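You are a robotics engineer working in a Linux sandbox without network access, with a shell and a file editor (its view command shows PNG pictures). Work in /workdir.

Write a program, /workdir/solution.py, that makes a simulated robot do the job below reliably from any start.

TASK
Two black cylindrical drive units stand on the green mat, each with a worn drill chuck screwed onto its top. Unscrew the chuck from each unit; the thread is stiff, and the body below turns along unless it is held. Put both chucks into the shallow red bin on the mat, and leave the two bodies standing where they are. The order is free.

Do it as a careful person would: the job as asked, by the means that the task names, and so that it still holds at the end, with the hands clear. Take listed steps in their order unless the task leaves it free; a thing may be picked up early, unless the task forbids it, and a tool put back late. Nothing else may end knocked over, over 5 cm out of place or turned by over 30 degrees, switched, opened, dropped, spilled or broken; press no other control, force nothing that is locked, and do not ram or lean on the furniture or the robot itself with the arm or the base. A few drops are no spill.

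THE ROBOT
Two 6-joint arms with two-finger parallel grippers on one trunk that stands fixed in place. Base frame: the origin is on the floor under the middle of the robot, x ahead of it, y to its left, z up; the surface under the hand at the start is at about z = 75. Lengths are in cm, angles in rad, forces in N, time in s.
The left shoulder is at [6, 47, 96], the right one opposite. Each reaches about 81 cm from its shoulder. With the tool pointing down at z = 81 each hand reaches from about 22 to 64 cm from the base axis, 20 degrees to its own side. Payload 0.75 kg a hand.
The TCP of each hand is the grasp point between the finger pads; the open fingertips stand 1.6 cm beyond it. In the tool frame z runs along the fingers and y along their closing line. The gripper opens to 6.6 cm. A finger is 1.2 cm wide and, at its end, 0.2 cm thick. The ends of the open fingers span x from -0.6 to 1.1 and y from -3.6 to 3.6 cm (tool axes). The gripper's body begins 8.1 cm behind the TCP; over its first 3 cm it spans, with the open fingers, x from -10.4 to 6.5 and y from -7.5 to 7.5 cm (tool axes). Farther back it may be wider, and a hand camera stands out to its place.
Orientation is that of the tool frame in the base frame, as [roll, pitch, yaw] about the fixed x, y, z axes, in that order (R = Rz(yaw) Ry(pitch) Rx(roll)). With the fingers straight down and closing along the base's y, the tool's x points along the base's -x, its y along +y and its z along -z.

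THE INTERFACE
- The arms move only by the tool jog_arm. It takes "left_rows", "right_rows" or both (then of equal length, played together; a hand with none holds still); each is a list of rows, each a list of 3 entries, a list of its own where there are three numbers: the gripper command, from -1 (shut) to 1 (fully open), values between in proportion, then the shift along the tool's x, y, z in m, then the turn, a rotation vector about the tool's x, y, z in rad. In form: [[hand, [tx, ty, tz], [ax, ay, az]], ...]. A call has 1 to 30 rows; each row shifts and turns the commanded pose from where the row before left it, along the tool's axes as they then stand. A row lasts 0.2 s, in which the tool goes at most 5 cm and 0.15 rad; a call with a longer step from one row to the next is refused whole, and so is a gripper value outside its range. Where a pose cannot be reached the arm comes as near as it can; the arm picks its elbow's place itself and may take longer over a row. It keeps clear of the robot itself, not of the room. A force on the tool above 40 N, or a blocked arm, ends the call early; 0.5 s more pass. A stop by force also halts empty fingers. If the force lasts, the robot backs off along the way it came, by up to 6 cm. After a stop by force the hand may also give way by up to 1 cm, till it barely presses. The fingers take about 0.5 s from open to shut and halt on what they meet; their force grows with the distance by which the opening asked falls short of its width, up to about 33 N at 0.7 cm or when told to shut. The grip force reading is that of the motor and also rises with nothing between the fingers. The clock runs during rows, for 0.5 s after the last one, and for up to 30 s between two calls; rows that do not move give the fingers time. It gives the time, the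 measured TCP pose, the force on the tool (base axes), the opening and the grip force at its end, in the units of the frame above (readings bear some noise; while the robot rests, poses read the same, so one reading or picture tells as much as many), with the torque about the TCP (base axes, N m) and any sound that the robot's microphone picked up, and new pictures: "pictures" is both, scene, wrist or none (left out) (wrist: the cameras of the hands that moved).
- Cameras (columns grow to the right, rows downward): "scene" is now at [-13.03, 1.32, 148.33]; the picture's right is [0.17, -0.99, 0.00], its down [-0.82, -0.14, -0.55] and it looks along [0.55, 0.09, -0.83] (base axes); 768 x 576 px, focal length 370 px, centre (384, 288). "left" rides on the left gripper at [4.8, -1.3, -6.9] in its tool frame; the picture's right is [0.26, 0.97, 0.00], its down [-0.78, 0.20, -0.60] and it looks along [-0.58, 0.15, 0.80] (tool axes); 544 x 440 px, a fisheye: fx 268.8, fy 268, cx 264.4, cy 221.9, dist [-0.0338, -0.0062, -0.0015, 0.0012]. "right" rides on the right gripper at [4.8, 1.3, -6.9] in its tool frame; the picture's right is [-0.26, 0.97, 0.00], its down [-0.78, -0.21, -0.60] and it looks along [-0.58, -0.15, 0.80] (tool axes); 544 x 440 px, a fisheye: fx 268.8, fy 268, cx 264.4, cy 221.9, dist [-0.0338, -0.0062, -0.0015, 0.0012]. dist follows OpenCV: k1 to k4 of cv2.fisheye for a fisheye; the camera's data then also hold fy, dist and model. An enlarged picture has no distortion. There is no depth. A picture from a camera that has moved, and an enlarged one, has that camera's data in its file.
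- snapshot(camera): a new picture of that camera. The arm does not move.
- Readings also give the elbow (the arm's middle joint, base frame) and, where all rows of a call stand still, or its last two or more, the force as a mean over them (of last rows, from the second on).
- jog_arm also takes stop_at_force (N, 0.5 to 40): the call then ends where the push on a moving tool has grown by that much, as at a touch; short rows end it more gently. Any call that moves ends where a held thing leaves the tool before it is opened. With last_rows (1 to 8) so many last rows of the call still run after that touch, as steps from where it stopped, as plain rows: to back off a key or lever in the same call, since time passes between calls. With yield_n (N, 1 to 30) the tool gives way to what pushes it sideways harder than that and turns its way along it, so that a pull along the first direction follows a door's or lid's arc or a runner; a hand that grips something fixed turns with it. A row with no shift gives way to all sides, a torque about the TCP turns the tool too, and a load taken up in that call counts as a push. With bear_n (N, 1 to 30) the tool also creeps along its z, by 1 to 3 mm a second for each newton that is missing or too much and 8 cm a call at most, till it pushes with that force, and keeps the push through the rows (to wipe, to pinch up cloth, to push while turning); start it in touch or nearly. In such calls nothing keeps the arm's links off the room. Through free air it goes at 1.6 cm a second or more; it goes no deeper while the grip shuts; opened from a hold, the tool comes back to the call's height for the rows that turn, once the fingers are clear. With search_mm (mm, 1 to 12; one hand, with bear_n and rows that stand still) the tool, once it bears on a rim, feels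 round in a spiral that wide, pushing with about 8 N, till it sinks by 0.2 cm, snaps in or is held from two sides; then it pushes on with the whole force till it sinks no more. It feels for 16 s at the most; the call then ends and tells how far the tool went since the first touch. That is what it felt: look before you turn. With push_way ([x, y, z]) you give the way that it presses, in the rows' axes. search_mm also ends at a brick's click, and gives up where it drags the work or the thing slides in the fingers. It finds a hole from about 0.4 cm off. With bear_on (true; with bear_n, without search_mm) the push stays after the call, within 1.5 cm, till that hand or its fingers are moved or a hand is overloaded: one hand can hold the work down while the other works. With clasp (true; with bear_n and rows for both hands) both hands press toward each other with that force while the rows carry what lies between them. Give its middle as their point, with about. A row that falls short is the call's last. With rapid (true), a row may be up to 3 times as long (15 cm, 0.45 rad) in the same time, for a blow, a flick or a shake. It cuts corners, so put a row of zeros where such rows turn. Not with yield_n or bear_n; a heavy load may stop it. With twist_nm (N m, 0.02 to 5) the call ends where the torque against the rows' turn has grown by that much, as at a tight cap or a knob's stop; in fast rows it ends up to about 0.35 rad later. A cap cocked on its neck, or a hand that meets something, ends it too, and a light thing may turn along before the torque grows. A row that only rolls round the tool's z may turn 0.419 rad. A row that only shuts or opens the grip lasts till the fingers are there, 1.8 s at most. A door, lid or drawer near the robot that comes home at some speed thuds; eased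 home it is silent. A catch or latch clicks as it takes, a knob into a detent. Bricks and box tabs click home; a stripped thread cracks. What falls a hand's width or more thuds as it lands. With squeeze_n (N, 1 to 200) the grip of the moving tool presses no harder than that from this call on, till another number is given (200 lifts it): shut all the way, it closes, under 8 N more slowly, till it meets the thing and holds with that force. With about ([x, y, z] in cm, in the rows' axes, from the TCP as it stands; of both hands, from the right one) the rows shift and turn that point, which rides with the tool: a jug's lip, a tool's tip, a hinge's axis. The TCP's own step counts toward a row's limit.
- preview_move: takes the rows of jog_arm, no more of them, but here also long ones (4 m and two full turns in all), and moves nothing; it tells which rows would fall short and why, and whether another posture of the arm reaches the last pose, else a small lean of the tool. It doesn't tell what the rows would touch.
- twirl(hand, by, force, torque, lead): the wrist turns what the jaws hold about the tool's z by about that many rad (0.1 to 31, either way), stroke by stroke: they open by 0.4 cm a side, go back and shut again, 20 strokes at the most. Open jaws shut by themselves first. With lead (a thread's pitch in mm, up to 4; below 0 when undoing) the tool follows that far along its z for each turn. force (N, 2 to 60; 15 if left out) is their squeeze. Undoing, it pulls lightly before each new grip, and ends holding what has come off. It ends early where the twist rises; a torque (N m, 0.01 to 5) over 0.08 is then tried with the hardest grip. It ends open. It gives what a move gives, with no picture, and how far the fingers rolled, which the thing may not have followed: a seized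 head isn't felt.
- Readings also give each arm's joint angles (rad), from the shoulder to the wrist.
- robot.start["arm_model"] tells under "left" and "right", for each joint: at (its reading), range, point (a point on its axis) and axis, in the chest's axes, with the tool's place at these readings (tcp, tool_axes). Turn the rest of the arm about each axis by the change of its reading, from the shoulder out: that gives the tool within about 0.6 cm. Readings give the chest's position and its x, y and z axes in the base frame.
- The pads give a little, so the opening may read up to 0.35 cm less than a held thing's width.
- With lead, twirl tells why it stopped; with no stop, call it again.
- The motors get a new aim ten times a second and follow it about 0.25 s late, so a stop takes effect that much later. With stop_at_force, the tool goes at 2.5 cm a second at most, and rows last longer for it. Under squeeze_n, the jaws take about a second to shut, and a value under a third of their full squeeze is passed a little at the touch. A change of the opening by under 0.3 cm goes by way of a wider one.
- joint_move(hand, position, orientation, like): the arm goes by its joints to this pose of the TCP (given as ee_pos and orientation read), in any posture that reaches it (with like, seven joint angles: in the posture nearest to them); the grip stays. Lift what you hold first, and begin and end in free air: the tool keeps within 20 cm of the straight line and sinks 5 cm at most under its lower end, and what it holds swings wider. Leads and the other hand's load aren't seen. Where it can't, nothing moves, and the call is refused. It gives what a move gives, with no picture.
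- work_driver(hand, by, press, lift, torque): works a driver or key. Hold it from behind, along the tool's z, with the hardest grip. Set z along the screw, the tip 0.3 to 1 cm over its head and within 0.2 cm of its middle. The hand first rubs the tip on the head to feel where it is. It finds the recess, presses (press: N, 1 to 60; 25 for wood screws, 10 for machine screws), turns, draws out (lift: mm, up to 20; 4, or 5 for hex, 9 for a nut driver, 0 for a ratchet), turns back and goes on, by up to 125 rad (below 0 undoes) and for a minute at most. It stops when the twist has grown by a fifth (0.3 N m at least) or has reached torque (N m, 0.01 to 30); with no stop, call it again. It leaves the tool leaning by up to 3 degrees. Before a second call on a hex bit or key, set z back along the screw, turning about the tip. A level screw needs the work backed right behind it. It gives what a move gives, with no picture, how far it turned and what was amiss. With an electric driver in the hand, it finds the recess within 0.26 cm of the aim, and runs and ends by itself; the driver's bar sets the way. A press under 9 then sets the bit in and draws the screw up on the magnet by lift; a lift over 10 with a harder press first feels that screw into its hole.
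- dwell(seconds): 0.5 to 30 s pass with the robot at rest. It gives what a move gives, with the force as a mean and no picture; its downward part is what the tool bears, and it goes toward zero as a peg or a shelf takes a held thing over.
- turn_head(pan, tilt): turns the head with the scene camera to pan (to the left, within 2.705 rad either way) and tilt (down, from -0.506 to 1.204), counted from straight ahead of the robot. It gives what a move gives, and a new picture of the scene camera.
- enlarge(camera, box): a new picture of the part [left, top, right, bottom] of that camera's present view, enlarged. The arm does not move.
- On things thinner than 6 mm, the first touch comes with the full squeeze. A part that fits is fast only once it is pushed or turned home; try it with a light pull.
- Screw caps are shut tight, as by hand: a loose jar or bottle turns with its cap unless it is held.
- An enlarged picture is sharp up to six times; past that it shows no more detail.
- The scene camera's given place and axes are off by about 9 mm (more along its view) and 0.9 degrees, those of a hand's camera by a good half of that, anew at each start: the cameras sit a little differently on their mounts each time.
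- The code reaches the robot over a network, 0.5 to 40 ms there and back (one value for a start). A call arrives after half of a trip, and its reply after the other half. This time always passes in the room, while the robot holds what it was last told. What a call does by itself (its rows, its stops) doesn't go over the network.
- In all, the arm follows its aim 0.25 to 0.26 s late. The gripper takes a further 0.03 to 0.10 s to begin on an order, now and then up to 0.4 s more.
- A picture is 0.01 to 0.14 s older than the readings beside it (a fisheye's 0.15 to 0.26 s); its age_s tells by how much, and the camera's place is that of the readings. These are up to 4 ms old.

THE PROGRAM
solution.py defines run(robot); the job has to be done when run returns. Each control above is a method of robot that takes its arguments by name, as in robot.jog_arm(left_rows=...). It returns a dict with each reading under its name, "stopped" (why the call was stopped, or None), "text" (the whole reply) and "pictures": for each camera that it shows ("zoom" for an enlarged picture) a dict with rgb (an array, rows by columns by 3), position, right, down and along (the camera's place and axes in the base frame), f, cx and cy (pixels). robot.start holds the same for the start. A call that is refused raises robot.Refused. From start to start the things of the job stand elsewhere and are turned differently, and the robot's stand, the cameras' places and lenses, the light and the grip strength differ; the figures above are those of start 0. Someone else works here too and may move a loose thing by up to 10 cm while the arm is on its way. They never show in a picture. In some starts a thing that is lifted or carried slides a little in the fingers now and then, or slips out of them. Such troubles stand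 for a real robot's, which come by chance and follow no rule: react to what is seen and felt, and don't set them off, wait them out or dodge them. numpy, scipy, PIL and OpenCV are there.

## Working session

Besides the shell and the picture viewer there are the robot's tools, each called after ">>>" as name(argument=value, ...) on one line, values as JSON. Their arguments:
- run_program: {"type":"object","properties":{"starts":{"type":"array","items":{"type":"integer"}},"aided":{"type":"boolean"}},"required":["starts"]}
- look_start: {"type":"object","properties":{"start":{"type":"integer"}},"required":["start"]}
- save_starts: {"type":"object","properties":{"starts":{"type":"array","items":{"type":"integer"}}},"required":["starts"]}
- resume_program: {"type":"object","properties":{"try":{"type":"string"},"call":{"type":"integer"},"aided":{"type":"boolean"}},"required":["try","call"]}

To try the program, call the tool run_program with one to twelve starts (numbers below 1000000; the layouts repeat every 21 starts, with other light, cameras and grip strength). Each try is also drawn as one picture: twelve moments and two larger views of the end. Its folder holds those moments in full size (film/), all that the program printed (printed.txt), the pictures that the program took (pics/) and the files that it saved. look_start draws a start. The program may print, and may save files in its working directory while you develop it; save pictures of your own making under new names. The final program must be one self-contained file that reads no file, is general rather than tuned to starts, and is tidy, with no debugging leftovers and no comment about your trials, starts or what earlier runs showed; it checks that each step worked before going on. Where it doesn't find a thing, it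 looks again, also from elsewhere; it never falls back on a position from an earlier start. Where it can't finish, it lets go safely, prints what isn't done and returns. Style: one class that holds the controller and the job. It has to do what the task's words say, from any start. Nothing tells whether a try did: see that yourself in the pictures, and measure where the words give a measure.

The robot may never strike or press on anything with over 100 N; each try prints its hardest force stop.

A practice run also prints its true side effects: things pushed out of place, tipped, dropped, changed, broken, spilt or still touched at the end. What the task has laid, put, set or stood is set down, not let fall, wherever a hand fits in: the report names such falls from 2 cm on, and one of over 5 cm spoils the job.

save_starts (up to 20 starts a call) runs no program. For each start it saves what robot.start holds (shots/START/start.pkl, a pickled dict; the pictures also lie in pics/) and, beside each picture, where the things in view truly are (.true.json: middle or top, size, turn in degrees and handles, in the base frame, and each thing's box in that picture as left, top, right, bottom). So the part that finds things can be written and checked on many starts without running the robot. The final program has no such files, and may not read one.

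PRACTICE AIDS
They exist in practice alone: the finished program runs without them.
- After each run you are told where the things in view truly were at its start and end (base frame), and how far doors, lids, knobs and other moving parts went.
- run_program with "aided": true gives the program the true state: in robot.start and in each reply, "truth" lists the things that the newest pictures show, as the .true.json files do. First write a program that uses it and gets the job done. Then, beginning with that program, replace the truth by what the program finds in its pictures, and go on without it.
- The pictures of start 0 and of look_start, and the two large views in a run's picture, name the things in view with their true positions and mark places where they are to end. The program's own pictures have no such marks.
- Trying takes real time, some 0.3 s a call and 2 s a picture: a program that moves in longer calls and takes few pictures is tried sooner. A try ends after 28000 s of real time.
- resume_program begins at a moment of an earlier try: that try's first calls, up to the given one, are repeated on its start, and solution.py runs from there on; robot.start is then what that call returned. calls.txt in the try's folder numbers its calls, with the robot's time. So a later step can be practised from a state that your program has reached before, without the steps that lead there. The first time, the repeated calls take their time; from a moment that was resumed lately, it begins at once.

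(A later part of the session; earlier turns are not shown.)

```bash
cd /workdir && cat src/b_wsurvey.py
```

```text
# ---------------------------------------------------------------- the scene camera's view of the mat

BIN_HALF = np.array([10., 7., 2.25])
BIN_FLOOR = .6
SHELF = 108.5, 114.5        # underside and top of the shelf over the back of the mat
BIN_CORNERS = np.array([(x, y, z) for z in (2, 0) for x, y in ((1, 1), (-1, 1), (-1, -1), (1, -1))]) * BIN_HALF


def lattice(xs, ys, z=MAT):
    return np.stack(np.meshgrid(xs, ys, [z], indexing='ij'), -1)[:, :, 0]


MAP_STEP = .4
MAP = lattice(np.arange(22, 86, MAP_STEP), np.arange(-52, 52, MAP_STEP))


def on_level(picture, pixels, z):
    """Where the rays of these pixels meet the height z."""
    rays = np.c_[(np.reshape(pixels, (-1, 2)) - [picture['cx'], picture['cy']]) / picture['f'], np.ones(np.size(pixels) // 2)]
    rays = rays @ camera_axes(picture)
    return picture['position'] + rays * (z - picture['position'][2]) / rays[:, 2:]


def filled(picture, pixels):
    """A mask of the convex hull of these pixels."""
    hull = cv2.convexHull(np.ascontiguousarray(16 * pixels, np.int32))
    return cv2.fillConvexPoly(np.zeros(picture['rgb'].shape[:2], np.uint8), hull, 1, shift=4) > 0


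def silhouette(picture, points):
    return filled(picture, project(picture, points.reshape(-1, 3)))


def bin_corners(tray, wider=0.):
    return (BIN_CORNERS + wider * np.sign(BIN_CORNERS) * [1, 1, 0]) @ about_z(tray['yaw']).T + tray['at']


def behind(picture, parts, wider=0.):
    """The pixels that show these parts."""
    mask = np.zeros(picture['rgb'].shape[:2], bool)
    ring = np.array([about_z(a)[0] for a in np.arange(12) * np.pi / 6])
    for part in parts:
        rings = [ring * (r + wider) + h * UP for h, r in ((0, 3.), (part['shape'][-1][0] + wider, 1.8))]
        mask |= silhouette(picture, part['foot'] + np.array(rings))
    return mask


def covered(picture, tray, parts, wider=0.):
    """The pixels that show the bin or these parts."""
    return silhouette(picture, bin_corners(tray, wider)) | behind(picture, parts, wider)


def redness(picture):
    r, g, b = cv2.GaussianBlur(picture['rgb'].astype(np.float32), (0, 0), 1).transpose(2, 0, 1)
    return (r > 1.45 * np.maximum(g, b) + 12) & (g < 1.35 * b + 14)


def main_patches(mask):
    """Columns and rows of a mask's pixels, without its specks and small patches."""
    _, label, stats, _ = cv2.connectedComponentsWithStats(cv2.morphologyEx(mask.astype(np.uint8), cv2.MORPH_OPEN, np.ones((5, 5))))
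    return np.argwhere((stats[:, 4] > .1 * stats[1:, 4].sum())[label] & (label > 0))[:, ::-1]


def from_above(picture):
    """A hand camera's picture as a plain camera in its place would take it, looking straight down."""
    view = dict(position=picture['position'], right=[0., -1, 0], down=[-1., 0, 0], along=-UP, f=100., cx=200., cy=200.)
    pixels = np.dstack(np.meshgrid(np.arange(400.), np.arange(400.)))
    at = project(picture, on_level(view, pixels, MAT).reshape(400, 400, 3))
    return dict(view, rgb=sample(picture['rgb'], at), hidden=sample((~picture['hidden']).astype(np.float32), at) < 1)


def fit_bin(picture, red, tray, rise):
    """The bin near this one, and some rise higher or lower, that best covers the red; and the share that it misses."""
    shown = ~picture.get('hidden', np.zeros_like(red))

    def moved(x):
        return dict(at=tray['at'] + x[:3] * [1, 1, rise], yaw=tray['yaw'] + x[3] / 10)

    def mismatch(x):
        model = silhouette(picture, bin_corners(moved(x))) & shown
        return (model ^ red & shown).sum() / ((model | red & shown).sum() + 1) + .005 * x[2] ** 2

    x = np.zeros(4)
    for size in (2, .7):
        x = minimize(mismatch, x, method='Nelder-Mead', options=dict(initial_simplex=x + size * np.eye(5, 4), xatol=.03)).x
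    return moved(x), mismatch(x)


def find_bin(picture):
    """The bin as the red patch of its size and shape, or None."""
    red = cv2.morphologyEx(redness(picture).astype(np.uint8), cv2.MORPH_CLOSE, np.ones((7, 7), np.uint8))
    found = [(None, .3)]
    for contour in cv2.findContours(red, cv2.RETR_EXTERNAL, cv2.CHAIN_APPROX_SIMPLE)[0]:
        flat = on_level(picture, contour, MAT + BIN_HALF[2])[:, :2].astype(np.float32)
        centre, _, angle = cv2.minAreaRect(flat)
        if 200 < cv2.contourArea(flat) < 600 and centre[0] < 70 and abs(centre[1]) < 55:
            patch = cv2.fillPoly(np.zeros_like(red), [contour], 1) > 0
            found += [fit_bin(picture, patch, dict(at=np.r_[centre, MAT], yaw=np.radians(angle + more)), 0) for more in (0, 45, 90, 135)]
    return min(found, key=lambda option: option[1])[0]


def bin_contents(picture, tray):
    """Points in the bin's own frame that cover what lies in it, one for each square of the map."""
    inside = silhouette(picture, bin_corners(tray, -.8)[:4])
    dark = cv2.morphologyEx((inside & ~redness(picture)).astype(np.uint8), cv2.MORPH_OPEN, np.ones((5, 5), np.uint8))
    points = MAP + (BIN_FLOOR + 2.4) * UP
    return (points[sample(dark, project(picture, points)) > 0] - tray['at']) @ about_z(tray['yaw'])


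def open_mat(picture, known, homes):
    """A function that tells how far a place is inside the mat, which ends at the table's bright rim."""
    def cells(points):
        return (points - MAP[0, 0])[..., 1::-1] / MAP_STEP

    at = project(picture, MAP)
    light = cv2.GaussianBlur(np.log(sample(picture['rgb'], at).mean(2) + 15), (0, 0), .8)
    ridge = (cv2.morphologyEx(light, cv2.MORPH_TOPHAT, np.ones((9, 9))) > .25) & (sample(known.astype(np.uint8), at) == 0)
    _, label, stats, _ = cv2.connectedComponentsWithStats(cv2.dilate(ridge.astype(np.uint8), np.ones((3, 3), np.uint8)))
    rim = ((stats[:, 2:4].max(1) * MAP_STEP > 20)[label] & (label > 0)).astype(np.uint8)
    beyond = MAP[..., 0] > max(69, homes[:, 0].max() + 6)
    for share in np.linspace(0, 1, 120):
        beyond |= sample(rim, cells(homes.mean(0) + share * (MAP - homes.mean(0)))) > 0
    distance = cv2.distanceTransform(np.pad(~beyond[1:-1, 1:-1], 1).astype(np.uint8), cv2.DIST_L2, 5) * MAP_STEP
    return lambda feet: sample(distance, cells(feet))


def find_shelf(picture):
    """An x that is safely short of the shelf's front edge, where its white top ends."""
    xs = np.arange(44, 84, .4)
    light = np.log(sample(picture['rgb'], project(picture, lattice(xs, np.arange(-22, 14.), SHELF[1]))).mean(2) + 15)
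    step = np.convolve(np.median(light, 1), np.repeat([1, -1], 10), 'valid')
    return xs[10 + step[:60].argmax()] - 2.5


def unlike_mat(rgb, hidden, size):
    """From 0 to 1, how clearly each pixel is less green or much darker than the mat round it."""
    def lack(image):
        image = image.clip(0, 255).astype(np.uint8)
        return cv2.medianBlur(np.where(hidden, np.uint8(np.median(image[~hidden])), image), size) - image.astype(np.float32)

    r, g, _ = np.log(cv2.GaussianBlur(rgb.astype(np.float32) + 10, (0, 0), size / 130)).transpose(2, 0, 1)
    return np.maximum(lack(128 + 400 * (g - r)) - 6, lack(70 * (g - 2)) - 35).clip(0, 16) / 16


def odd_map(picture, tray, parts):
    """A map of what is on the mat besides the bin and these parts."""
    at = project(picture, MAP + 2.5 * UP)
    shown = sample((~covered(picture, tray, parts, .4)).astype(np.uint8), at) > 0
    return unlike_mat(sample(picture['rgb'], at), ~shown, 41) * shown


def new_spots(odd, before, mat):
    """The places on the mat where something of a chuck's size has turned up, the plainest first."""
    new = cv2.GaussianBlur((odd - cv2.dilate(before, np.ones((3, 3)))).clip(0) * (mat(MAP) > 0), (0, 0), 3)
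    peaks = (new == cv2.dilate(new, np.ones((15, 15)))) & (new > .55)
    return MAP[peaks][np.argsort(-new[peaks])]
```

```bash
cd /workdir && cat src/c_plan.py
```

```text
# ---------------------------------------------------------------- planning

# An open hand as balls in the tool frame: the fingers' outer edges, rail, camera, bracket and wrist.
BALLS = np.array([(x, side * y, z, r) for x, y, z, r in (
    (.5, 3.4, 1.1, .5), (.9, 4.3, -1.3, .7), (1.4, 5.2, -3.6, .9), (2.1, 5.4, -5.2, 1.1),
    (0, 5.5, -8.4, 2.7), (0, 2., -8.8, 3.3), (5.3, 1.4, -7.6, 1.2)) for side in (1, -1)]
    + [(-5, 0, -10.7, 2.), (-8.7, 0, -11, 3.), (0, 0, -14, 3.8)])
RADII = np.r_[BALLS[:, 3], 4.5, 4.5, 4.5]

# Grips: pitch of the hand, and height of its TCP over the foot.
HOLD_GRIP = np.radians(24), 4.
TURN_GRIP = np.radians(18), 10.5
HIGH_GRIP = np.radians(25), 8.6
UNIT_GRIPS = {HOLD_GRIP: 0, (np.radians(43), 3.9): 0, HIGH_GRIP: 8}         # for sliding, with their costs
BODY_GRIPS = {HOLD_GRIP: 0, (np.radians(43), 3.9): 0, (np.radians(58), 3.9): 1}
LOOSE_GRIPS = [(np.radians(pitch), 2.4) for pitch in (40, 55, 70, 85)]
RELEASE = .6                        # how far the jaws open in the bin
APART = np.radians(110)             # least angle between the two hands on one unit
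HEADINGS = {hand: side * np.radians(np.arange(-30, 106, 5)) for hand, side in SIDE.items()}
CELL = 1.5
STEPS = [(i, j) for i in (-1, 0, 1) for j in (-1, 0, 1) if i or j]
EFFORT = 10.                        # cost of one more grasp, in the units of penalty()


def grasp_pose(foot, axis, heading, grip, back=0.):
    """The hand round a part, or drawn back from it and a little upward."""
    R = leaning(axis) @ pointing(heading, grip[0])
    return foot + (grip[1] + back ** 2 / 50) * axis - back * R[:, 2] - .3 * R[:, 0], R


def overhead(scene, p):
    """The point above p, or as near as the shelf allows, where a hand is well above everything."""
    return np.minimum(p * [1, 1, 0] + (MAT + 21) * UP, [scene['shelf'] - 8, np.inf, np.inf])


def way_in(scene, foot, heading, grip):
    """Poses that lead from a high lookout to the grasp, sinking before they go on.  foot may be many."""
    high = overhead(scene, foot - 14 * about_z(heading)[:, 0])
    near = [grasp_pose(foot, UP, heading, grip, back) for back in (9, 4.5, 0)]
    return [(high + (near[0][0] - high) * [s ** 1.5, s ** 1.5, s], pointing(heading, (1 - s) * np.radians(55) + s * grip[0]))
            for s in (0, .35, .7)] + near


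def arm_balls(shoulder, p, R):
    """Centres of the balls of hand and forearm, and how far the joints are from awkward angles."""
    wrist = p - HAND * R[..., 2]
    reach, out = norm(wrist - shoulder)[..., None], unit(wrist - shoulder)
    along = (reach ** 2 + UPPER_ARM ** 2 - FOREARM ** 2) / (2 * reach)
    rise = np.sqrt((UPPER_ARM ** 2 - along ** 2).clip(0)) * unit(UP - out * out[..., 2:])
    elbow = shoulder + along * out + rise
    forearm = unit(wrist - elbow)
    bend = np.arccos((forearm * R[..., 2]).sum(-1).clip(-1, 1))
    centres = np.concatenate([p[..., None, :] + BALLS[:, :3] @ R.swapaxes(-1, -2),
                              wrist[..., None, :] - [[0], [7], [14]] * forearm[..., None, :]], -2)
    return centres, np.minimum.reduce([58.2 - reach[..., 0], reach[..., 0] - 22, elbow[..., 2] - shoulder[2] - 5,
                                       15 * (bend - .2), 15 * (1.7 - bend)])


def from_part(points, part):
    d = points - part['foot']
    d[..., 2] -= d[..., 2].clip(0, part['shape'][-1][0] - 1.6)
    return norm(d) - 2.6


def from_shelf(scene, points):
    return np.hypot((scene['shelf'] - points[..., 0]).clip(0), (SHELF[0] - points[..., 2]).clip(0))


def gaps(scene, points, parts):
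    """How far each point is from the bin, the shelf and these standing parts."""
    d = np.abs((points - scene['bin']['at'] - BIN_HALF * UP) @ about_z(scene['bin']['yaw'])) - BIN_HALF
    return np.minimum.reduce([norm(d.clip(0)), from_shelf(scene, points)] + [from_part(points, part) for part in parts])


def room(scene, hand, poses, parts):
    """The least clearance of the arm in these poses, whose positions may each be many.  Leeway makes margins smaller."""
    p, R = (np.array(column) for column in zip(*poses))
    centres, slack = arm_balls(scene['shoulder'][hand], np.moveaxis(p, 0, -2), R)
    return np.minimum((gaps(scene, centres, parts) - RADII).min((-2, -1)) + scene['leeway'] / 2, slack.min(-1) + scene['leeway'])


def standing_room(scene, feet, parts):
    """Clearance of a part that stands at each of these feet."""
    return np.minimum(gaps(scene, feet + UP, parts) - 3.2, scene['mat'](feet) - 3.2)


def penalty(clearance):
    return np.where(clearance > .4, 5 * (2.6 - clearance).clip(0) ** 2, np.inf)


def entering(scene, hand, headings, grip, feet, parts):
    """Cost of the way in from each heading, higher where such a grasp has failed."""
    cost = penalty(np.array([room(scene, hand, way_in(scene, feet, heading, grip), parts) for heading in headings]))
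    for who, heading, foot in scene['failed']:
        cost += np.multiply.outer(np.abs(headings - heading) < .1, norm(feet - foot) < 2.5) * (who == hand) * 1.5 * EFFORT
    return cost


def slides(scene, part, parts, targets):
    """For each target the cheapest way to slide a part there: cost, hand, grip, heading and route."""
    foot = part['foot']
    grid = lattice(*(at + CELL * np.arange((low - at) // CELL, (high - at) // CELL + 2)
                     for at, low, high in zip(foot, np.minimum(foot, [38, -40, 0])[:2], np.maximum(foot, [76, 40, 0]))))
    start, *ends = (np.unravel_index(norm(grid - at).argmin(), grid.shape[:2]) for at in (foot, *targets))

    def onward(cost, toll):
        padded = np.pad(cost, 1, constant_values=np.inf)
        return np.array([padded[1 + i:, 1 + j:][:len(cost), :len(cost[0])] + np.hypot(i, j) * toll for i, j in STEPS])

    floor = standing_room(scene, grid, parts)
    for at in (start, *ends):
        floor[at] = max(floor[at], .5)
    best = [(np.inf,)] * len(targets)
    for hand in SIDE:
        for grip, extra in (UNIT_GRIPS if part['shape'] is UNIT else BODY_GRIPS).items():
            for heading, first in zip(HEADINGS[hand][::2], entering(scene, hand, HEADINGS[hand][::2], grip, foot, parts)):
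                if np.isinf(first):
                    continue
                toll = .3 + .15 * penalty(np.minimum(floor, room(scene, hand, [grasp_pose(grid, UP, heading, grip)], parts)))
                cost = np.full(toll.shape, np.inf)
                cost[start] = EFFORT + extra + first
                while ((step := onward(cost, toll)).min(0) < cost - 1e-6).any():
                    cost = np.minimum(cost, step.min(0))
                total = np.array([cost[at] for at in ends])
                within = np.flatnonzero(total < [plan[0] for plan in best])
                for k, last in zip(within, penalty(room(scene, hand, way_in(scene, targets[within], heading, grip), parts))):
                    if total[k] + last < best[k][0]:
                        at, route = ends[k], [targets[k]]
                        while at != start:
                            i, j = STEPS[step[:, at[0], at[1]].argmin()]
                            at = at[0] + i, at[1] + j
                            route.insert(0, grid[at])
                        best[k] = total[k] + last, hand, grip, heading, np.array(route)
    return best


def setups(scene, feet, parts):
    """For each foot the cheapest way to hold and turn: cost, holder, its heading, the turner's two headings.

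    The first foot is where the unit stands, which is worth some leeway.
    """
    scene = dict(scene, leeway=scene['leeway'] + .7 * (np.arange(len(feet)) == 0))
    best, least = [(np.inf,)] * len(feet), np.full(len(feet), np.inf)
    for holder, turner in OTHER.items():
        far = norm((scene['bin']['at'] - scene['shoulder'][turner])[:2])
        if far > 71:
            continue
        holds, turns = HEADINGS[holder][15:], HEADINGS[turner][12:]
        hold = entering(scene, holder, holds, HOLD_GRIP, feet, parts)
        enter = entering(scene, turner, turns, TURN_GRIP, feet, parts)
        sweep = np.array([room(scene, turner, [grasp_pose(feet, UP, heading, TURN_GRIP)], parts) for heading in turns])
        for wide in range(len(turns)):
            for narrow in range(max(wide - 9, 0), wide - 2):
                spare = np.abs(holds - turns[narrow]) - APART
                total = 2 * (hold + np.where(spare > -1e-6, 60 * (.35 - spare).clip(0) ** 2, np.inf)[:, None] + enter[wide]
                             + penalty(sweep[narrow:wide + 1].min(0)) + 40 / (wide - narrow) + max(far - 62, 0))
                for k in np.flatnonzero(total.min(0) < least):
                    least[k] = total[:, k].min()
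                    best[k] = least[k], holder, holds[total[:, k].argmin()], (turns[wide], turns[narrow])
    return best


def costs(plans):
    return np.array([plan[0] for plan in plans])


def swept(scene, foot, slide, setup):
    """Centres and radii of the balls that fill the room which a slide and a setup take."""
    poses, balls = [], [np.c_[[foot + 2 * UP], [3.2]]]
    if len(slide) > 1:
        _, hand, grip, heading, route = slide
        poses += [(hand, pose) for at in route[[0, -1]] for pose in way_in(scene, at, heading, grip)]
        poses += [(hand, grasp_pose(at, UP, heading, grip)) for at in route]
        balls.append(np.c_[route + 2 * UP, np.full(len(route), 3.2)])
    if len(setup) > 1:
        _, holder, heading, turns = setup
        poses += [(holder, pose) for pose in way_in(scene, foot, heading, HOLD_GRIP)]
        poses += [(OTHER[holder], pose) for pose in way_in(scene, foot, turns[0], TURN_GRIP)]
        poses += [(OTHER[holder], grasp_pose(foot, UP, at, TURN_GRIP)) for at in np.linspace(*turns, 5)]
    return np.vstack(balls + [np.c_[arm_balls(scene['shoulder'][hand], *pose)[0], RADII] for hand, pose in poses])


def way_home(scene, part, places, parts=()):
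    """Cost of sliding a part's body home from each of these places."""
    away = costs(slides(scene, dict(part, foot=part['home'], shape=BODY), parts, places))
    return np.where(norm(places - part['home']) < NEAR, 0, away)


def parking(scene, part, other):
    """Free places, and the cost of sliding a part to each."""
    places = lattice(np.arange(40, 73, 3.), np.arange(-39, 40, 3.)).reshape(-1, 3)
    places = np.vstack([part['home'], places[standing_room(scene, places, [other]) > 3]])
    return places, costs(slides(scene, part, [other], places))


def errand(scene, part, other):
    """The cheapest slides after which a unit can be unscrewed, or a body is home: cost and (part, target)s."""
    def options(parts):
        there = [(0,) if norm(spot - part['foot']) == 0 else plan for spot, plan in zip(spots, slides(scene, part, parts, spots))]
        work = setups(scene, spots, parts) if part['shape'] is UNIT else [(0,)]
        return costs(there) + costs(work) + back, there, work

    spots = part['home'][None]
    if part['shape'] is UNIT:
        spots = lattice(np.arange(40, 62, CELL), np.arange(-12, 13, CELL)).reshape(-1, 3)
        spots = np.vstack([part['foot'], spots[standing_room(scene, spots, []) > 1.8]])
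    back = way_home(scene, part, spots).clip(max=300)
    total = options([other])[0]
    best = total.min() + way_home(scene, other, other['foot'][None])[0].clip(max=300), total.argmin(), []
    parks, aside = parking(scene, other, part)
    aside += way_home(scene, other, parks)
    parks, aside = parks[aside < best[0]], aside[aside < best[0]]
    total, there, work = options([])
    for k in np.argsort(total):
        if total[k] + aside.min(initial=np.inf) < best[0]:
            balls = swept(scene, spots[k], there[k], work[k])
            clearance = (from_part(balls[:, None, :3], dict(other, foot=parks)) - balls[:, 3:]).min(0)
            cost = total[k] + aside + penalty(clearance - 1)
            if cost.min() < best[0]:
                best = cost.min(), k, [(other, parks[cost.argmin()])]
    cost, k, moves = best
    return cost, moves + [(part, spots[k])] * bool(norm(spots[k] - part['foot']))


def handover(scene, part, other):
    """Like errand, for a part that no single slide takes far enough: a slide to where another grip can go on."""
    places, cost = parking(scene, part, other)
    onward = way_home(scene, part, places, [other]) if part['shape'] is BODY else 2 * norm(places - [48, 0, MAT])
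    cost = np.where(norm(places - part['foot']) > 4, cost + onward, np.inf)
    return cost.min(), [(part, places[cost.argmin()])]


def next_errand(scene, parts, due, planner):
    """Of the parts that are due, the one to see to first, and the slides to that end."""
    plans = []
    for part, other in (parts, parts[::-1]):
        if due(part):
            cost, moves = planner(scene, part, other)
            if part['shape'] is BODY and due(other):
                cost += min(errand(scene, other, dict(part, foot=part['home']))[0], 300)
            plans.append((cost, part, moves))
    return min(plans, key=lambda plan: plan[0])


def pickup(scene, chuck, parts):
    """The cheapest way to take up a loose chuck: cost, hand, heading and grip."""
    skews = np.radians(np.arange(0, 360, 10))
    headings = (heading_of(chuck['along']) + skews + np.pi) % (2 * np.pi) - np.pi
    askew = 0 if chuck['along'][2] > .7 else np.where(np.abs(np.sin(skews)) < .55, 80 * np.sin(skews) ** 2, np.inf)
    plans = []
    for nudge in (0, 1.5, 3):
        tray = dict(scene['bin'], at=scene['bin']['at'] + nudge * unit(scene['bin']['at'] - chuck['foot']))
        for hand in SIDE:
            far = max(norm((tray['at'] - SHOULDER[hand])[:2]) - 62, 0) ** 2
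            for grip in LOOSE_GRIPS:
                cost = entering(dict(scene, bin=tray, leeway=nudge / 3), hand, headings, grip, chuck['foot'], parts)
                cost += askew + far + 15 * nudge
                plans.append((cost.min(), hand, headings[cost.argmin()], grip))
    return min(plans)


def bin_places(scene):
    """Places on the bin's floor, each with its cost."""
    tray = scene['bin']
    return [(tray['at'] + about_z(tray['yaw']) @ [along, 0, BIN_FLOOR], 2 * (5.5 - abs(along))) for along in (-5.5, -4, -2, 2, 4, 5.5)]


def mat_places(scene, parts):
    """Free places on the mat, each with its cost."""
    places = lattice(np.arange(40, 57, 8.), np.arange(-36, 37, 12.)).reshape(-1, 3)
    return [(place, 0) for place in places[standing_room(scene, places, parts) > 4]]


def delivery(scene, hand, q, offset, parts, balls, places):
    """The cheapest way to take a chuck from these joint angles to one of these places: cost and poses."""
    def crowding(poses):
        p, R = (np.array(column) for column in zip(*poses))
        centres = np.concatenate([arm_balls(SHOULDER[hand], p, R)[0], (p + .7 * R[..., 0])[:, None]], 1) - offset
        centres[:, :8] -= np.sign(BALLS[:8, 1:2]) * R[:, None, :, 1] * (1 - RELEASE) * 1.65
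        local = (centres - tray['at']) @ about_z(tray['yaw'])
        d = np.abs(local[..., :2]) - BIN_HALF[:2] + .3
        walls = np.hypot(norm(d.clip(0)) + d.max(-1).clip(max=0), (local[..., 2] - 2 * BIN_HALF[2]).clip(0)) - .3
        taken = norm(local[..., None, :] - scene['contents'][::4]).min(-1, initial=99)
        arm = (norm(centres[..., None, :] - balls[:, :3]) - balls[:, 3]).min(-1, initial=99) - .5
        gap = np.minimum.reduce([walls, taken, arm, from_shelf(scene, centres)] + [from_part(centres, part) for part in parts])
        return 8 * max(2 - (gap - np.r_[RADII, 2.6]).min(), 0) ** 2

    tray, start, options = scene['bin'], forward(hand, q), []
    for place, cost in places:
        for heading in heading_of(place - SHOULDER[hand]) + np.radians(np.arange(-75, 76, 15)):
            for pitch in np.radians([45, 60, 75]):
                down = place + offset + about_z(heading) @ [-.3, 0, 3.6], pointing(heading, pitch)
                hover = down[0] + 8 * UP, down[1]
                options.append((cost + crowding(through([hover, down], 3)), hover, down))
    best = np.inf, None
    for cost, hover, down in sorted(options, key=lambda option: option[0]):
        cost += .1 * norm(hover[0] - start[0]) + 2 * norm(turn_vector(start[1].T @ hover[1]))
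        for rise in (0, 7):
            if cost + rise < best[0]:
                over = [(np.r_[pose[0][:2], max(start[0][2], hover[0][2]) + rise], pose[1]) for pose in (start, hover)]
                poses = through([start, *over, hover, down], 3, .15)
                bad = strain(joint_path(hand, poses, q))
                if bad < .1:
                    total = cost + rise + 100 * max(bad + .05, 0) + crowding(poses[5:-3] or poses)
                    best = min(best, (total, [*over, hover, down]), key=lambda plan: plan[0])
    return best
```

```bash
cd /workdir && sed -n 1,270p src/d_ctl.py
```

```text
# ---------------------------------------------------------------- the robot and its job

PARK = {hand: np.array([.1 * side, -.7, 2.05, 0, 1.5, 0]) for hand, side in SIDE.items()}
VIEWS = [(0., .8), (.3, .9), (-.3, .9)]         # pan and tilt of the head
SEEN, STANDS = .2, .27                          # least score of a part that is really there, for a hand and for the head
HOLDING = 3.2, 5.                               # opening of jaws that hold a part
CHUCK_AREA = 5.5                                # least area of the bin that one more chuck hides
PATIENCE = 15                                   # steps that may fail before the rest of the work is given up


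class Job:
    def __init__(self, robot):
        self.robot, self.state = robot, robot.start
        self.command = {hand: self.pose(hand) for hand in SIDE}
        self.opening = {hand: 1. for hand in SIDE}
        self.load = {hand: 0. for hand in SIDE}
        self.trail = {hand: [] for hand in SIDE}                # the poses by which a hand came from free air
        self.offset = {hand: np.zeros(3) for hand in SIDE}      # from where the head sees a thing to where a hand finds it
        self.offsets = {hand: [np.zeros(3)] for hand in SIDE}
        self.scene = dict(shoulder=dict(SHOULDER), failed=[], leeway=0., odd=np.zeros(MAP.shape[:2]))
        self.mount, self.parts, self.binned, self.failures = {}, [], 0, 0
        self.view = self.loose = self.carrier = None

    # ------------------------------------------------------------ readings

    def call(self, name, **arguments):
        reply = getattr(self.robot, name)(**arguments)
        if 'left_ee_pos' in reply:
            self.state = reply
        return reply

    def pose(self, hand):
        return np.array(self.state[hand + '_ee_pos']), Rotation.from_euler('xyz', self.state[hand + '_orientation']).as_matrix()

    def joints(self, hand):
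        return np.delete(self.state[hand + '_joint angles'], 2) * JOINT_SIGN[hand]

    def width(self, hand):
        return self.state[hand + '_grip_width']

    def holds(self, hand):
        return self.opening[hand] < 0 and HOLDING[0] < self.width(hand) < HOLDING[1]

    @staticmethod
    def check(condition, trouble):
        if not condition:
            raise RuntimeError(trouble)

    # ------------------------------------------------------------ moving

    def play(self, hand, poses):
        """Command these poses, one a row or slower.  Tells whether the arm went through unstopped."""
        poses = [self.command[hand], *through([self.command[hand], *poses], 4.8, .145)]
        rows = [[self.opening[hand], (R.T @ (P - p) / 100).tolist(), turn_vector(R.T @ Q).tolist()]
                for (p, R), (P, Q) in zip(poses, poses[1:])]
        for first in range(0, len(rows), 30):
            reply = self.call('jog_arm', **{hand + '_rows': rows[first:first + 30]})
            if reply['stopped'] or 'now the measured' in reply['text']:
                self.command[hand] = self.pose(hand)
                return False
        self.command[hand] = poses[-1]
        return True

    def glide(self, hand, path, load=None):
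        """Follow joint angles, each joint led by its friction and by a load (N), and end with the joints at ease."""
        q = self.joints(hand)
        load = self.load[hand] if load is None else load
        at_wrist = jacobian(hand, q, 1)
        lead = -at_wrist @ (self.state[hand + '_ft_force'] + load * UP) / STIFFNESS
        commanded = joint_path(hand, [self.command[hand]], q)
        ease = (0 if commanded is None else commanded[0] - q) - lead
        ease += (jacobian(hand, q, 2) - at_wrist) @ UP * (load - self.load[hand]) / STIFFNESS
        self.load[hand] = load
        back, on = (np.array([FRICTION_BACK, FRICTION_ON]) + np.outer([-.03, .2], [0, 1, 0, 0, 0, 0]) * load) / STIFFNESS
        poses = []
        for goal in path:
            d, q = 10 * (goal - q), goal
            lead = np.where(d > 0, np.maximum(lead, np.minimum(on, lead + d)), np.minimum(lead, np.maximum(back, lead + d)))
            poses.append(forward(hand, q + ease + lead))
        return self.play(hand, poses + poses[-1:] * 2 + [forward(hand, q + ease)])

    def follow(self, hand, *stations, step=2., load=None):
        """Go through these poses in straight lines."""
        path = joint_path(hand, through([self.pose(hand), *stations], step), self.joints(hand))
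        self.check(path is not None and (np.abs(path - path.clip(JOINT_MIN, JOINT_MAX)) < .03).all(), 'a pose is out of reach')
        return self.glide(hand, path, load)

    def goto(self, hand, *stations, within=.3, **options):
        """Like follow, and then correct till the hand is at the last pose."""
        for _ in range(4):
            done = self.follow(hand, *stations, **options)
            p, R = self.pose(hand)
            misses = [max(norm(P - p), 12 * norm(turn_vector(R.T @ Q))) for P, Q in stations]
            if misses[-1] < within:
                return
            stations = stations[-1 if done else np.argmin(misses):]
        self.check(misses[-1] < within + 1, f'the {hand} hand does not get to its pose')

    def pose_wrist(self, hand, wrist):
        """Park the arm, drawn in and out of the head's view, with these angles of the wrist's joints."""
        q = np.r_[PARK[hand][:3], wrist]
        p, R = forward(hand, q)
        for _ in range(3):
            reply = self.call('joint_move', hand=hand, position=p.tolist(), like=np.insert(q * JOINT_SIGN[hand], 2, 0).tolist(),
                              orientation=Rotation.from_matrix(R).as_euler('xyz').tolist())
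            self.command[hand] = self.pose(hand) if reply['stopped'] else (p, R)
            if not reply['stopped']:
                return
        raise RuntimeError(f'the {hand} arm is stopped on its way')

    def swing_arm(self, hand, q):
        """Take the arm between its parking place and the air over the mat."""
        for _ in range(3):
            if self.glide(hand, np.linspace(self.joints(hand), q, 22)[1:]):
                return
        raise RuntimeError(f'the {hand} arm is stopped on its way')

    def grip(self, hand, opening):
        self.opening[hand] = opening
        self.play(hand, [self.command[hand]])

    def advance(self, hand, *stations, **options):
        """Go on, and note the way back."""
        self.trail[hand] += [self.pose(hand), *stations[:-1]]
        self.goto(hand, *stations, **options)

    def withdraw(self, hand):
        """Let go of all but a loose chuck, leave the way the hand came, and park it out of the head's view."""
        if self.carrier == hand and not self.holds(hand):
            self.carrier = None
        if self.carrier != hand and self.opening[hand] < 0:
            self.glide(hand, [self.joints(hand)], 0.)
            self.grip(hand, 1.)
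        way, self.trail[hand] = self.trail[hand][::-1], []
        if way:
            try:
                self.goto(hand, *way, within=2.5, step=2.5)
            except RuntimeError:
                p, R = self.pose(hand)
                self.play(hand, through([(p, R), (p - 5 * R[:, 2], R), (overhead(self.scene, p - 9 * R[:, 2]), R)]))
        if self.parts and np.abs(self.joints(hand) - PARK[hand])[:3].max() > .15:
            self.swing_arm(hand, np.r_[PARK[hand][:3], self.joints(hand)[3:]])
        if self.carrier != hand and np.abs(self.joints(hand) - PARK[hand]).max() > .15:
            self.pose_wrist(hand, PARK[hand][3:])
        if 0 < self.opening[hand] < 1:
            self.grip(hand, 1.)

    # ------------------------------------------------------------ looking

    def hand_picture(self, hand):
        """A picture with the camera's true place in the hand, and with the fingers marked as hidden."""
        picture, (p, R) = dict(self.call('snapshot', camera=hand)['pictures'][hand]), self.pose(hand)
        if self.mount.get(hand, [0])[-1] < .55 and self.opening[hand] == 1:
            found = fit_mount(picture, R.T @ (picture['position'] - p), camera_axes(picture) @ R, self.width(hand))
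            self.mount[hand] = max(found, self.mount.get(hand, found), key=lambda mount: mount[-1])
        place, axes, _ = self.mount[hand]
        picture['position'] = p + R @ place
        picture['right'], picture['down'], picture['along'] = axes @ R.T
        picture['hidden'] = finger_mask(picture, place, axes, self.width(hand))
        return picture

    def look(self, hand, part, foot, axis, spread):
        """Foot and axis of a part as the hand sees them.  One that the other hand holds can be trusted to be there."""
        *found, score = fit_part(self.hand_picture(hand), part, foot, axis, spread, .025)
        self.check(score > .7 * SEEN or spread < .5, f'the {hand} hand has lost sight of its part')
        return found if score > .7 * SEEN else (foot, axis)

    def close_up(self, point, half):
        """An enlargement of the head's view that shows so many cm round a point."""
        at, size = project(self.view, point), half * self.view['f'] / norm(point - self.view['position']) * np.array([4 / 3, 1])
        limit = np.array(self.view['rgb'].shape[1::-1])
        at = at.clip(size, limit - size)
        return self.call('enlarge', camera='scene', box=np.r_[at - size, at + size].astype(int).tolist())['pictures']['zoom']

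    def inspect(self, foot, others):
        """The unit or bare body that stands within a few cm of this place, or None."""
        near = self.close_up(foot + 6 * UP, 13)
        in_front = [other for other in others if other['foot'][0] < foot[0]]
        near['hidden'] = covered(near, self.scene['bin'], []) & redness(near) | behind(near, in_front)
        ray = unit(foot + 6.5 * UP - near['position'])          # the part may look nearer or farther than it is
        for shape in (UNIT, BODY):
            at, _, score = fit_solid(near, shape, foot, UP, (1, 1, 2.5), .001, ways=np.array([[1, 0, 0], [0, 1, 0], ray]))
            at = at - ray * (at[2] - MAT) / ray[2]
            if score > STANDS and all(norm(at - other['foot']) > 3.5 for other in others):
                return dict(foot=at, shape=shape)

    def search(self, picture, part, others):
        """A part on the mat, or None.  One that the others hide is taken to be where it was left."""
        tried, places = list(others), [part['foot']] if 'foot' in part else lattice([54.], [-28, 0, 28])[0]
        for shape in (part['shape'], part['shape'], BODY, UNIT):
            picture = dict(picture, hidden=covered(picture, self.scene['bin'], tried))
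            foot = max((fit_solid(picture, shape, place, UP, (10, 10, .01), .001, tries=8000) for place in places),
                       key=lambda found: found[2])[0]
            found = self.inspect(foot, others)
            if found:
                return found
            tried.append(dict(foot=foot, shape=shape))
        if 'foot' in part and sample(behind(picture, others).astype(np.uint8), project(picture, part['foot'][None] + 5 * UP)):
            return dict(foot=part['foot'], shape=part['shape'])

    def search_chuck(self, picture):
        """A chuck that lies or stands on the mat where a hand can take it, or None."""
        for foot in new_spots(odd_map(picture, self.scene['bin'], self.parts), self.scene['odd'], self.scene['mat'])[:4]:
            near = self.close_up(foot, 11)
            near['hidden'] = covered(near, self.scene['bin'], self.parts, .3)
            near['rgb'] = .65 * near['rgb'] + 250 * (1 - unlike_mat(near['rgb'], near['hidden'], 201))[..., None]
            guesses = [dict(shape=CHUCK, along=along) for along in (UP, *(about_z(a)[0] for a in np.arange(16) * np.pi / 8))]
            fits = [(*fit_part(near, guess, foot, UP, (1.2, 1.2, .01), 0, tries=1500, seeds=16), guess) for guess in guesses]
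            at, _, score, chuck = max(fits, key=lambda found: found[2])
            if score > .8 * SEEN and np.isfinite(pickup(self.scene, dict(chuck, foot=at), self.parts)[0]):
                return dict(chuck, foot=at)

    def overview(self, pan, tilt):
        self.view = self.call('turn_head', pan=pan, tilt=tilt)['pictures']['scene']
        return self.close_up(np.array([50, 0, MAT]), 42)

    def find_things(self, picture):
        """Find the bin, what lies in it and both parts.  Tells whether they are all in the picture."""
        tray, found = find_bin(picture), [None, None]
        if tray is None:
            return False
        self.scene['bin'] = tray
        for i in np.argsort([part['foot'][0] for part in self.parts]):
            found[i] = self.inspect(self.parts[i]['foot'], list(filter(None, found)))
        for i, part in enumerate(self.parts or [dict(shape=UNIT)] * 2):
            found[i] = found[i] or self.search(picture, part, list(filter(None, found)))
        if not all(found):
            return False
        self.take_stock(picture, found)
        return True

    def take_stock(self, picture, found):
        """Note where the parts are now, whether a chuck has come into the bin, and what else is on the mat."""
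        tray = self.scene['bin']
        contents = bin_contents(picture, tray)
        if not self.parts:
            self.parts = [dict(part, home=part['foot'], touched=False) for part in found]
            mat = open_mat(picture, covered(picture, tray, found, 2), np.array([part['foot'] for part in found]))
            self.scene.update(mat=mat, shelf=find_shelf(self.view), contents=contents)
        for part, now in zip(self.parts, found):
            if not part['touched'] and not self.astray(part) and norm(now['foot'] - part['foot']) > NEAR:
                part['home'] = now['foot']          # someone else has put it there
            part.update(now, touched=False)
        if self.missing() and (len(contents) - len(self.scene['contents'])) * MAP_STEP ** 2 > CHUCK_AREA:
            self.binned += 1
        self.scene['contents'] = contents
        if not self.missing():
            self.scene['odd'] = np.maximum(self.scene['odd'], odd_map(picture, tray, self.parts))

    def survey(self):
        """Find everything, from as many views as it takes."""
        self.check(any(self.find_things(self.overview(*view)) for view in VIEWS), 'the bin and the two units are not all to be seen')
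        self.loose = None
        for view in VIEWS:
            if self.missing() and not self.loose:
                self.loose = self.search_chuck(self.overview(*view))

    def missing(self):
        """How many of the chucks that are off are neither in the hand nor were seen to arrive in the bin."""
        return max(sum(part['shape'] is BODY for part in self.parts) - bool(self.carrier) - self.binned, 0)

    @staticmethod
    def astray(part):
        return norm(part['foot'] - part['home']) > NEAR

    def others(self, part):
        return [other for other in self.parts if other is not part]
```

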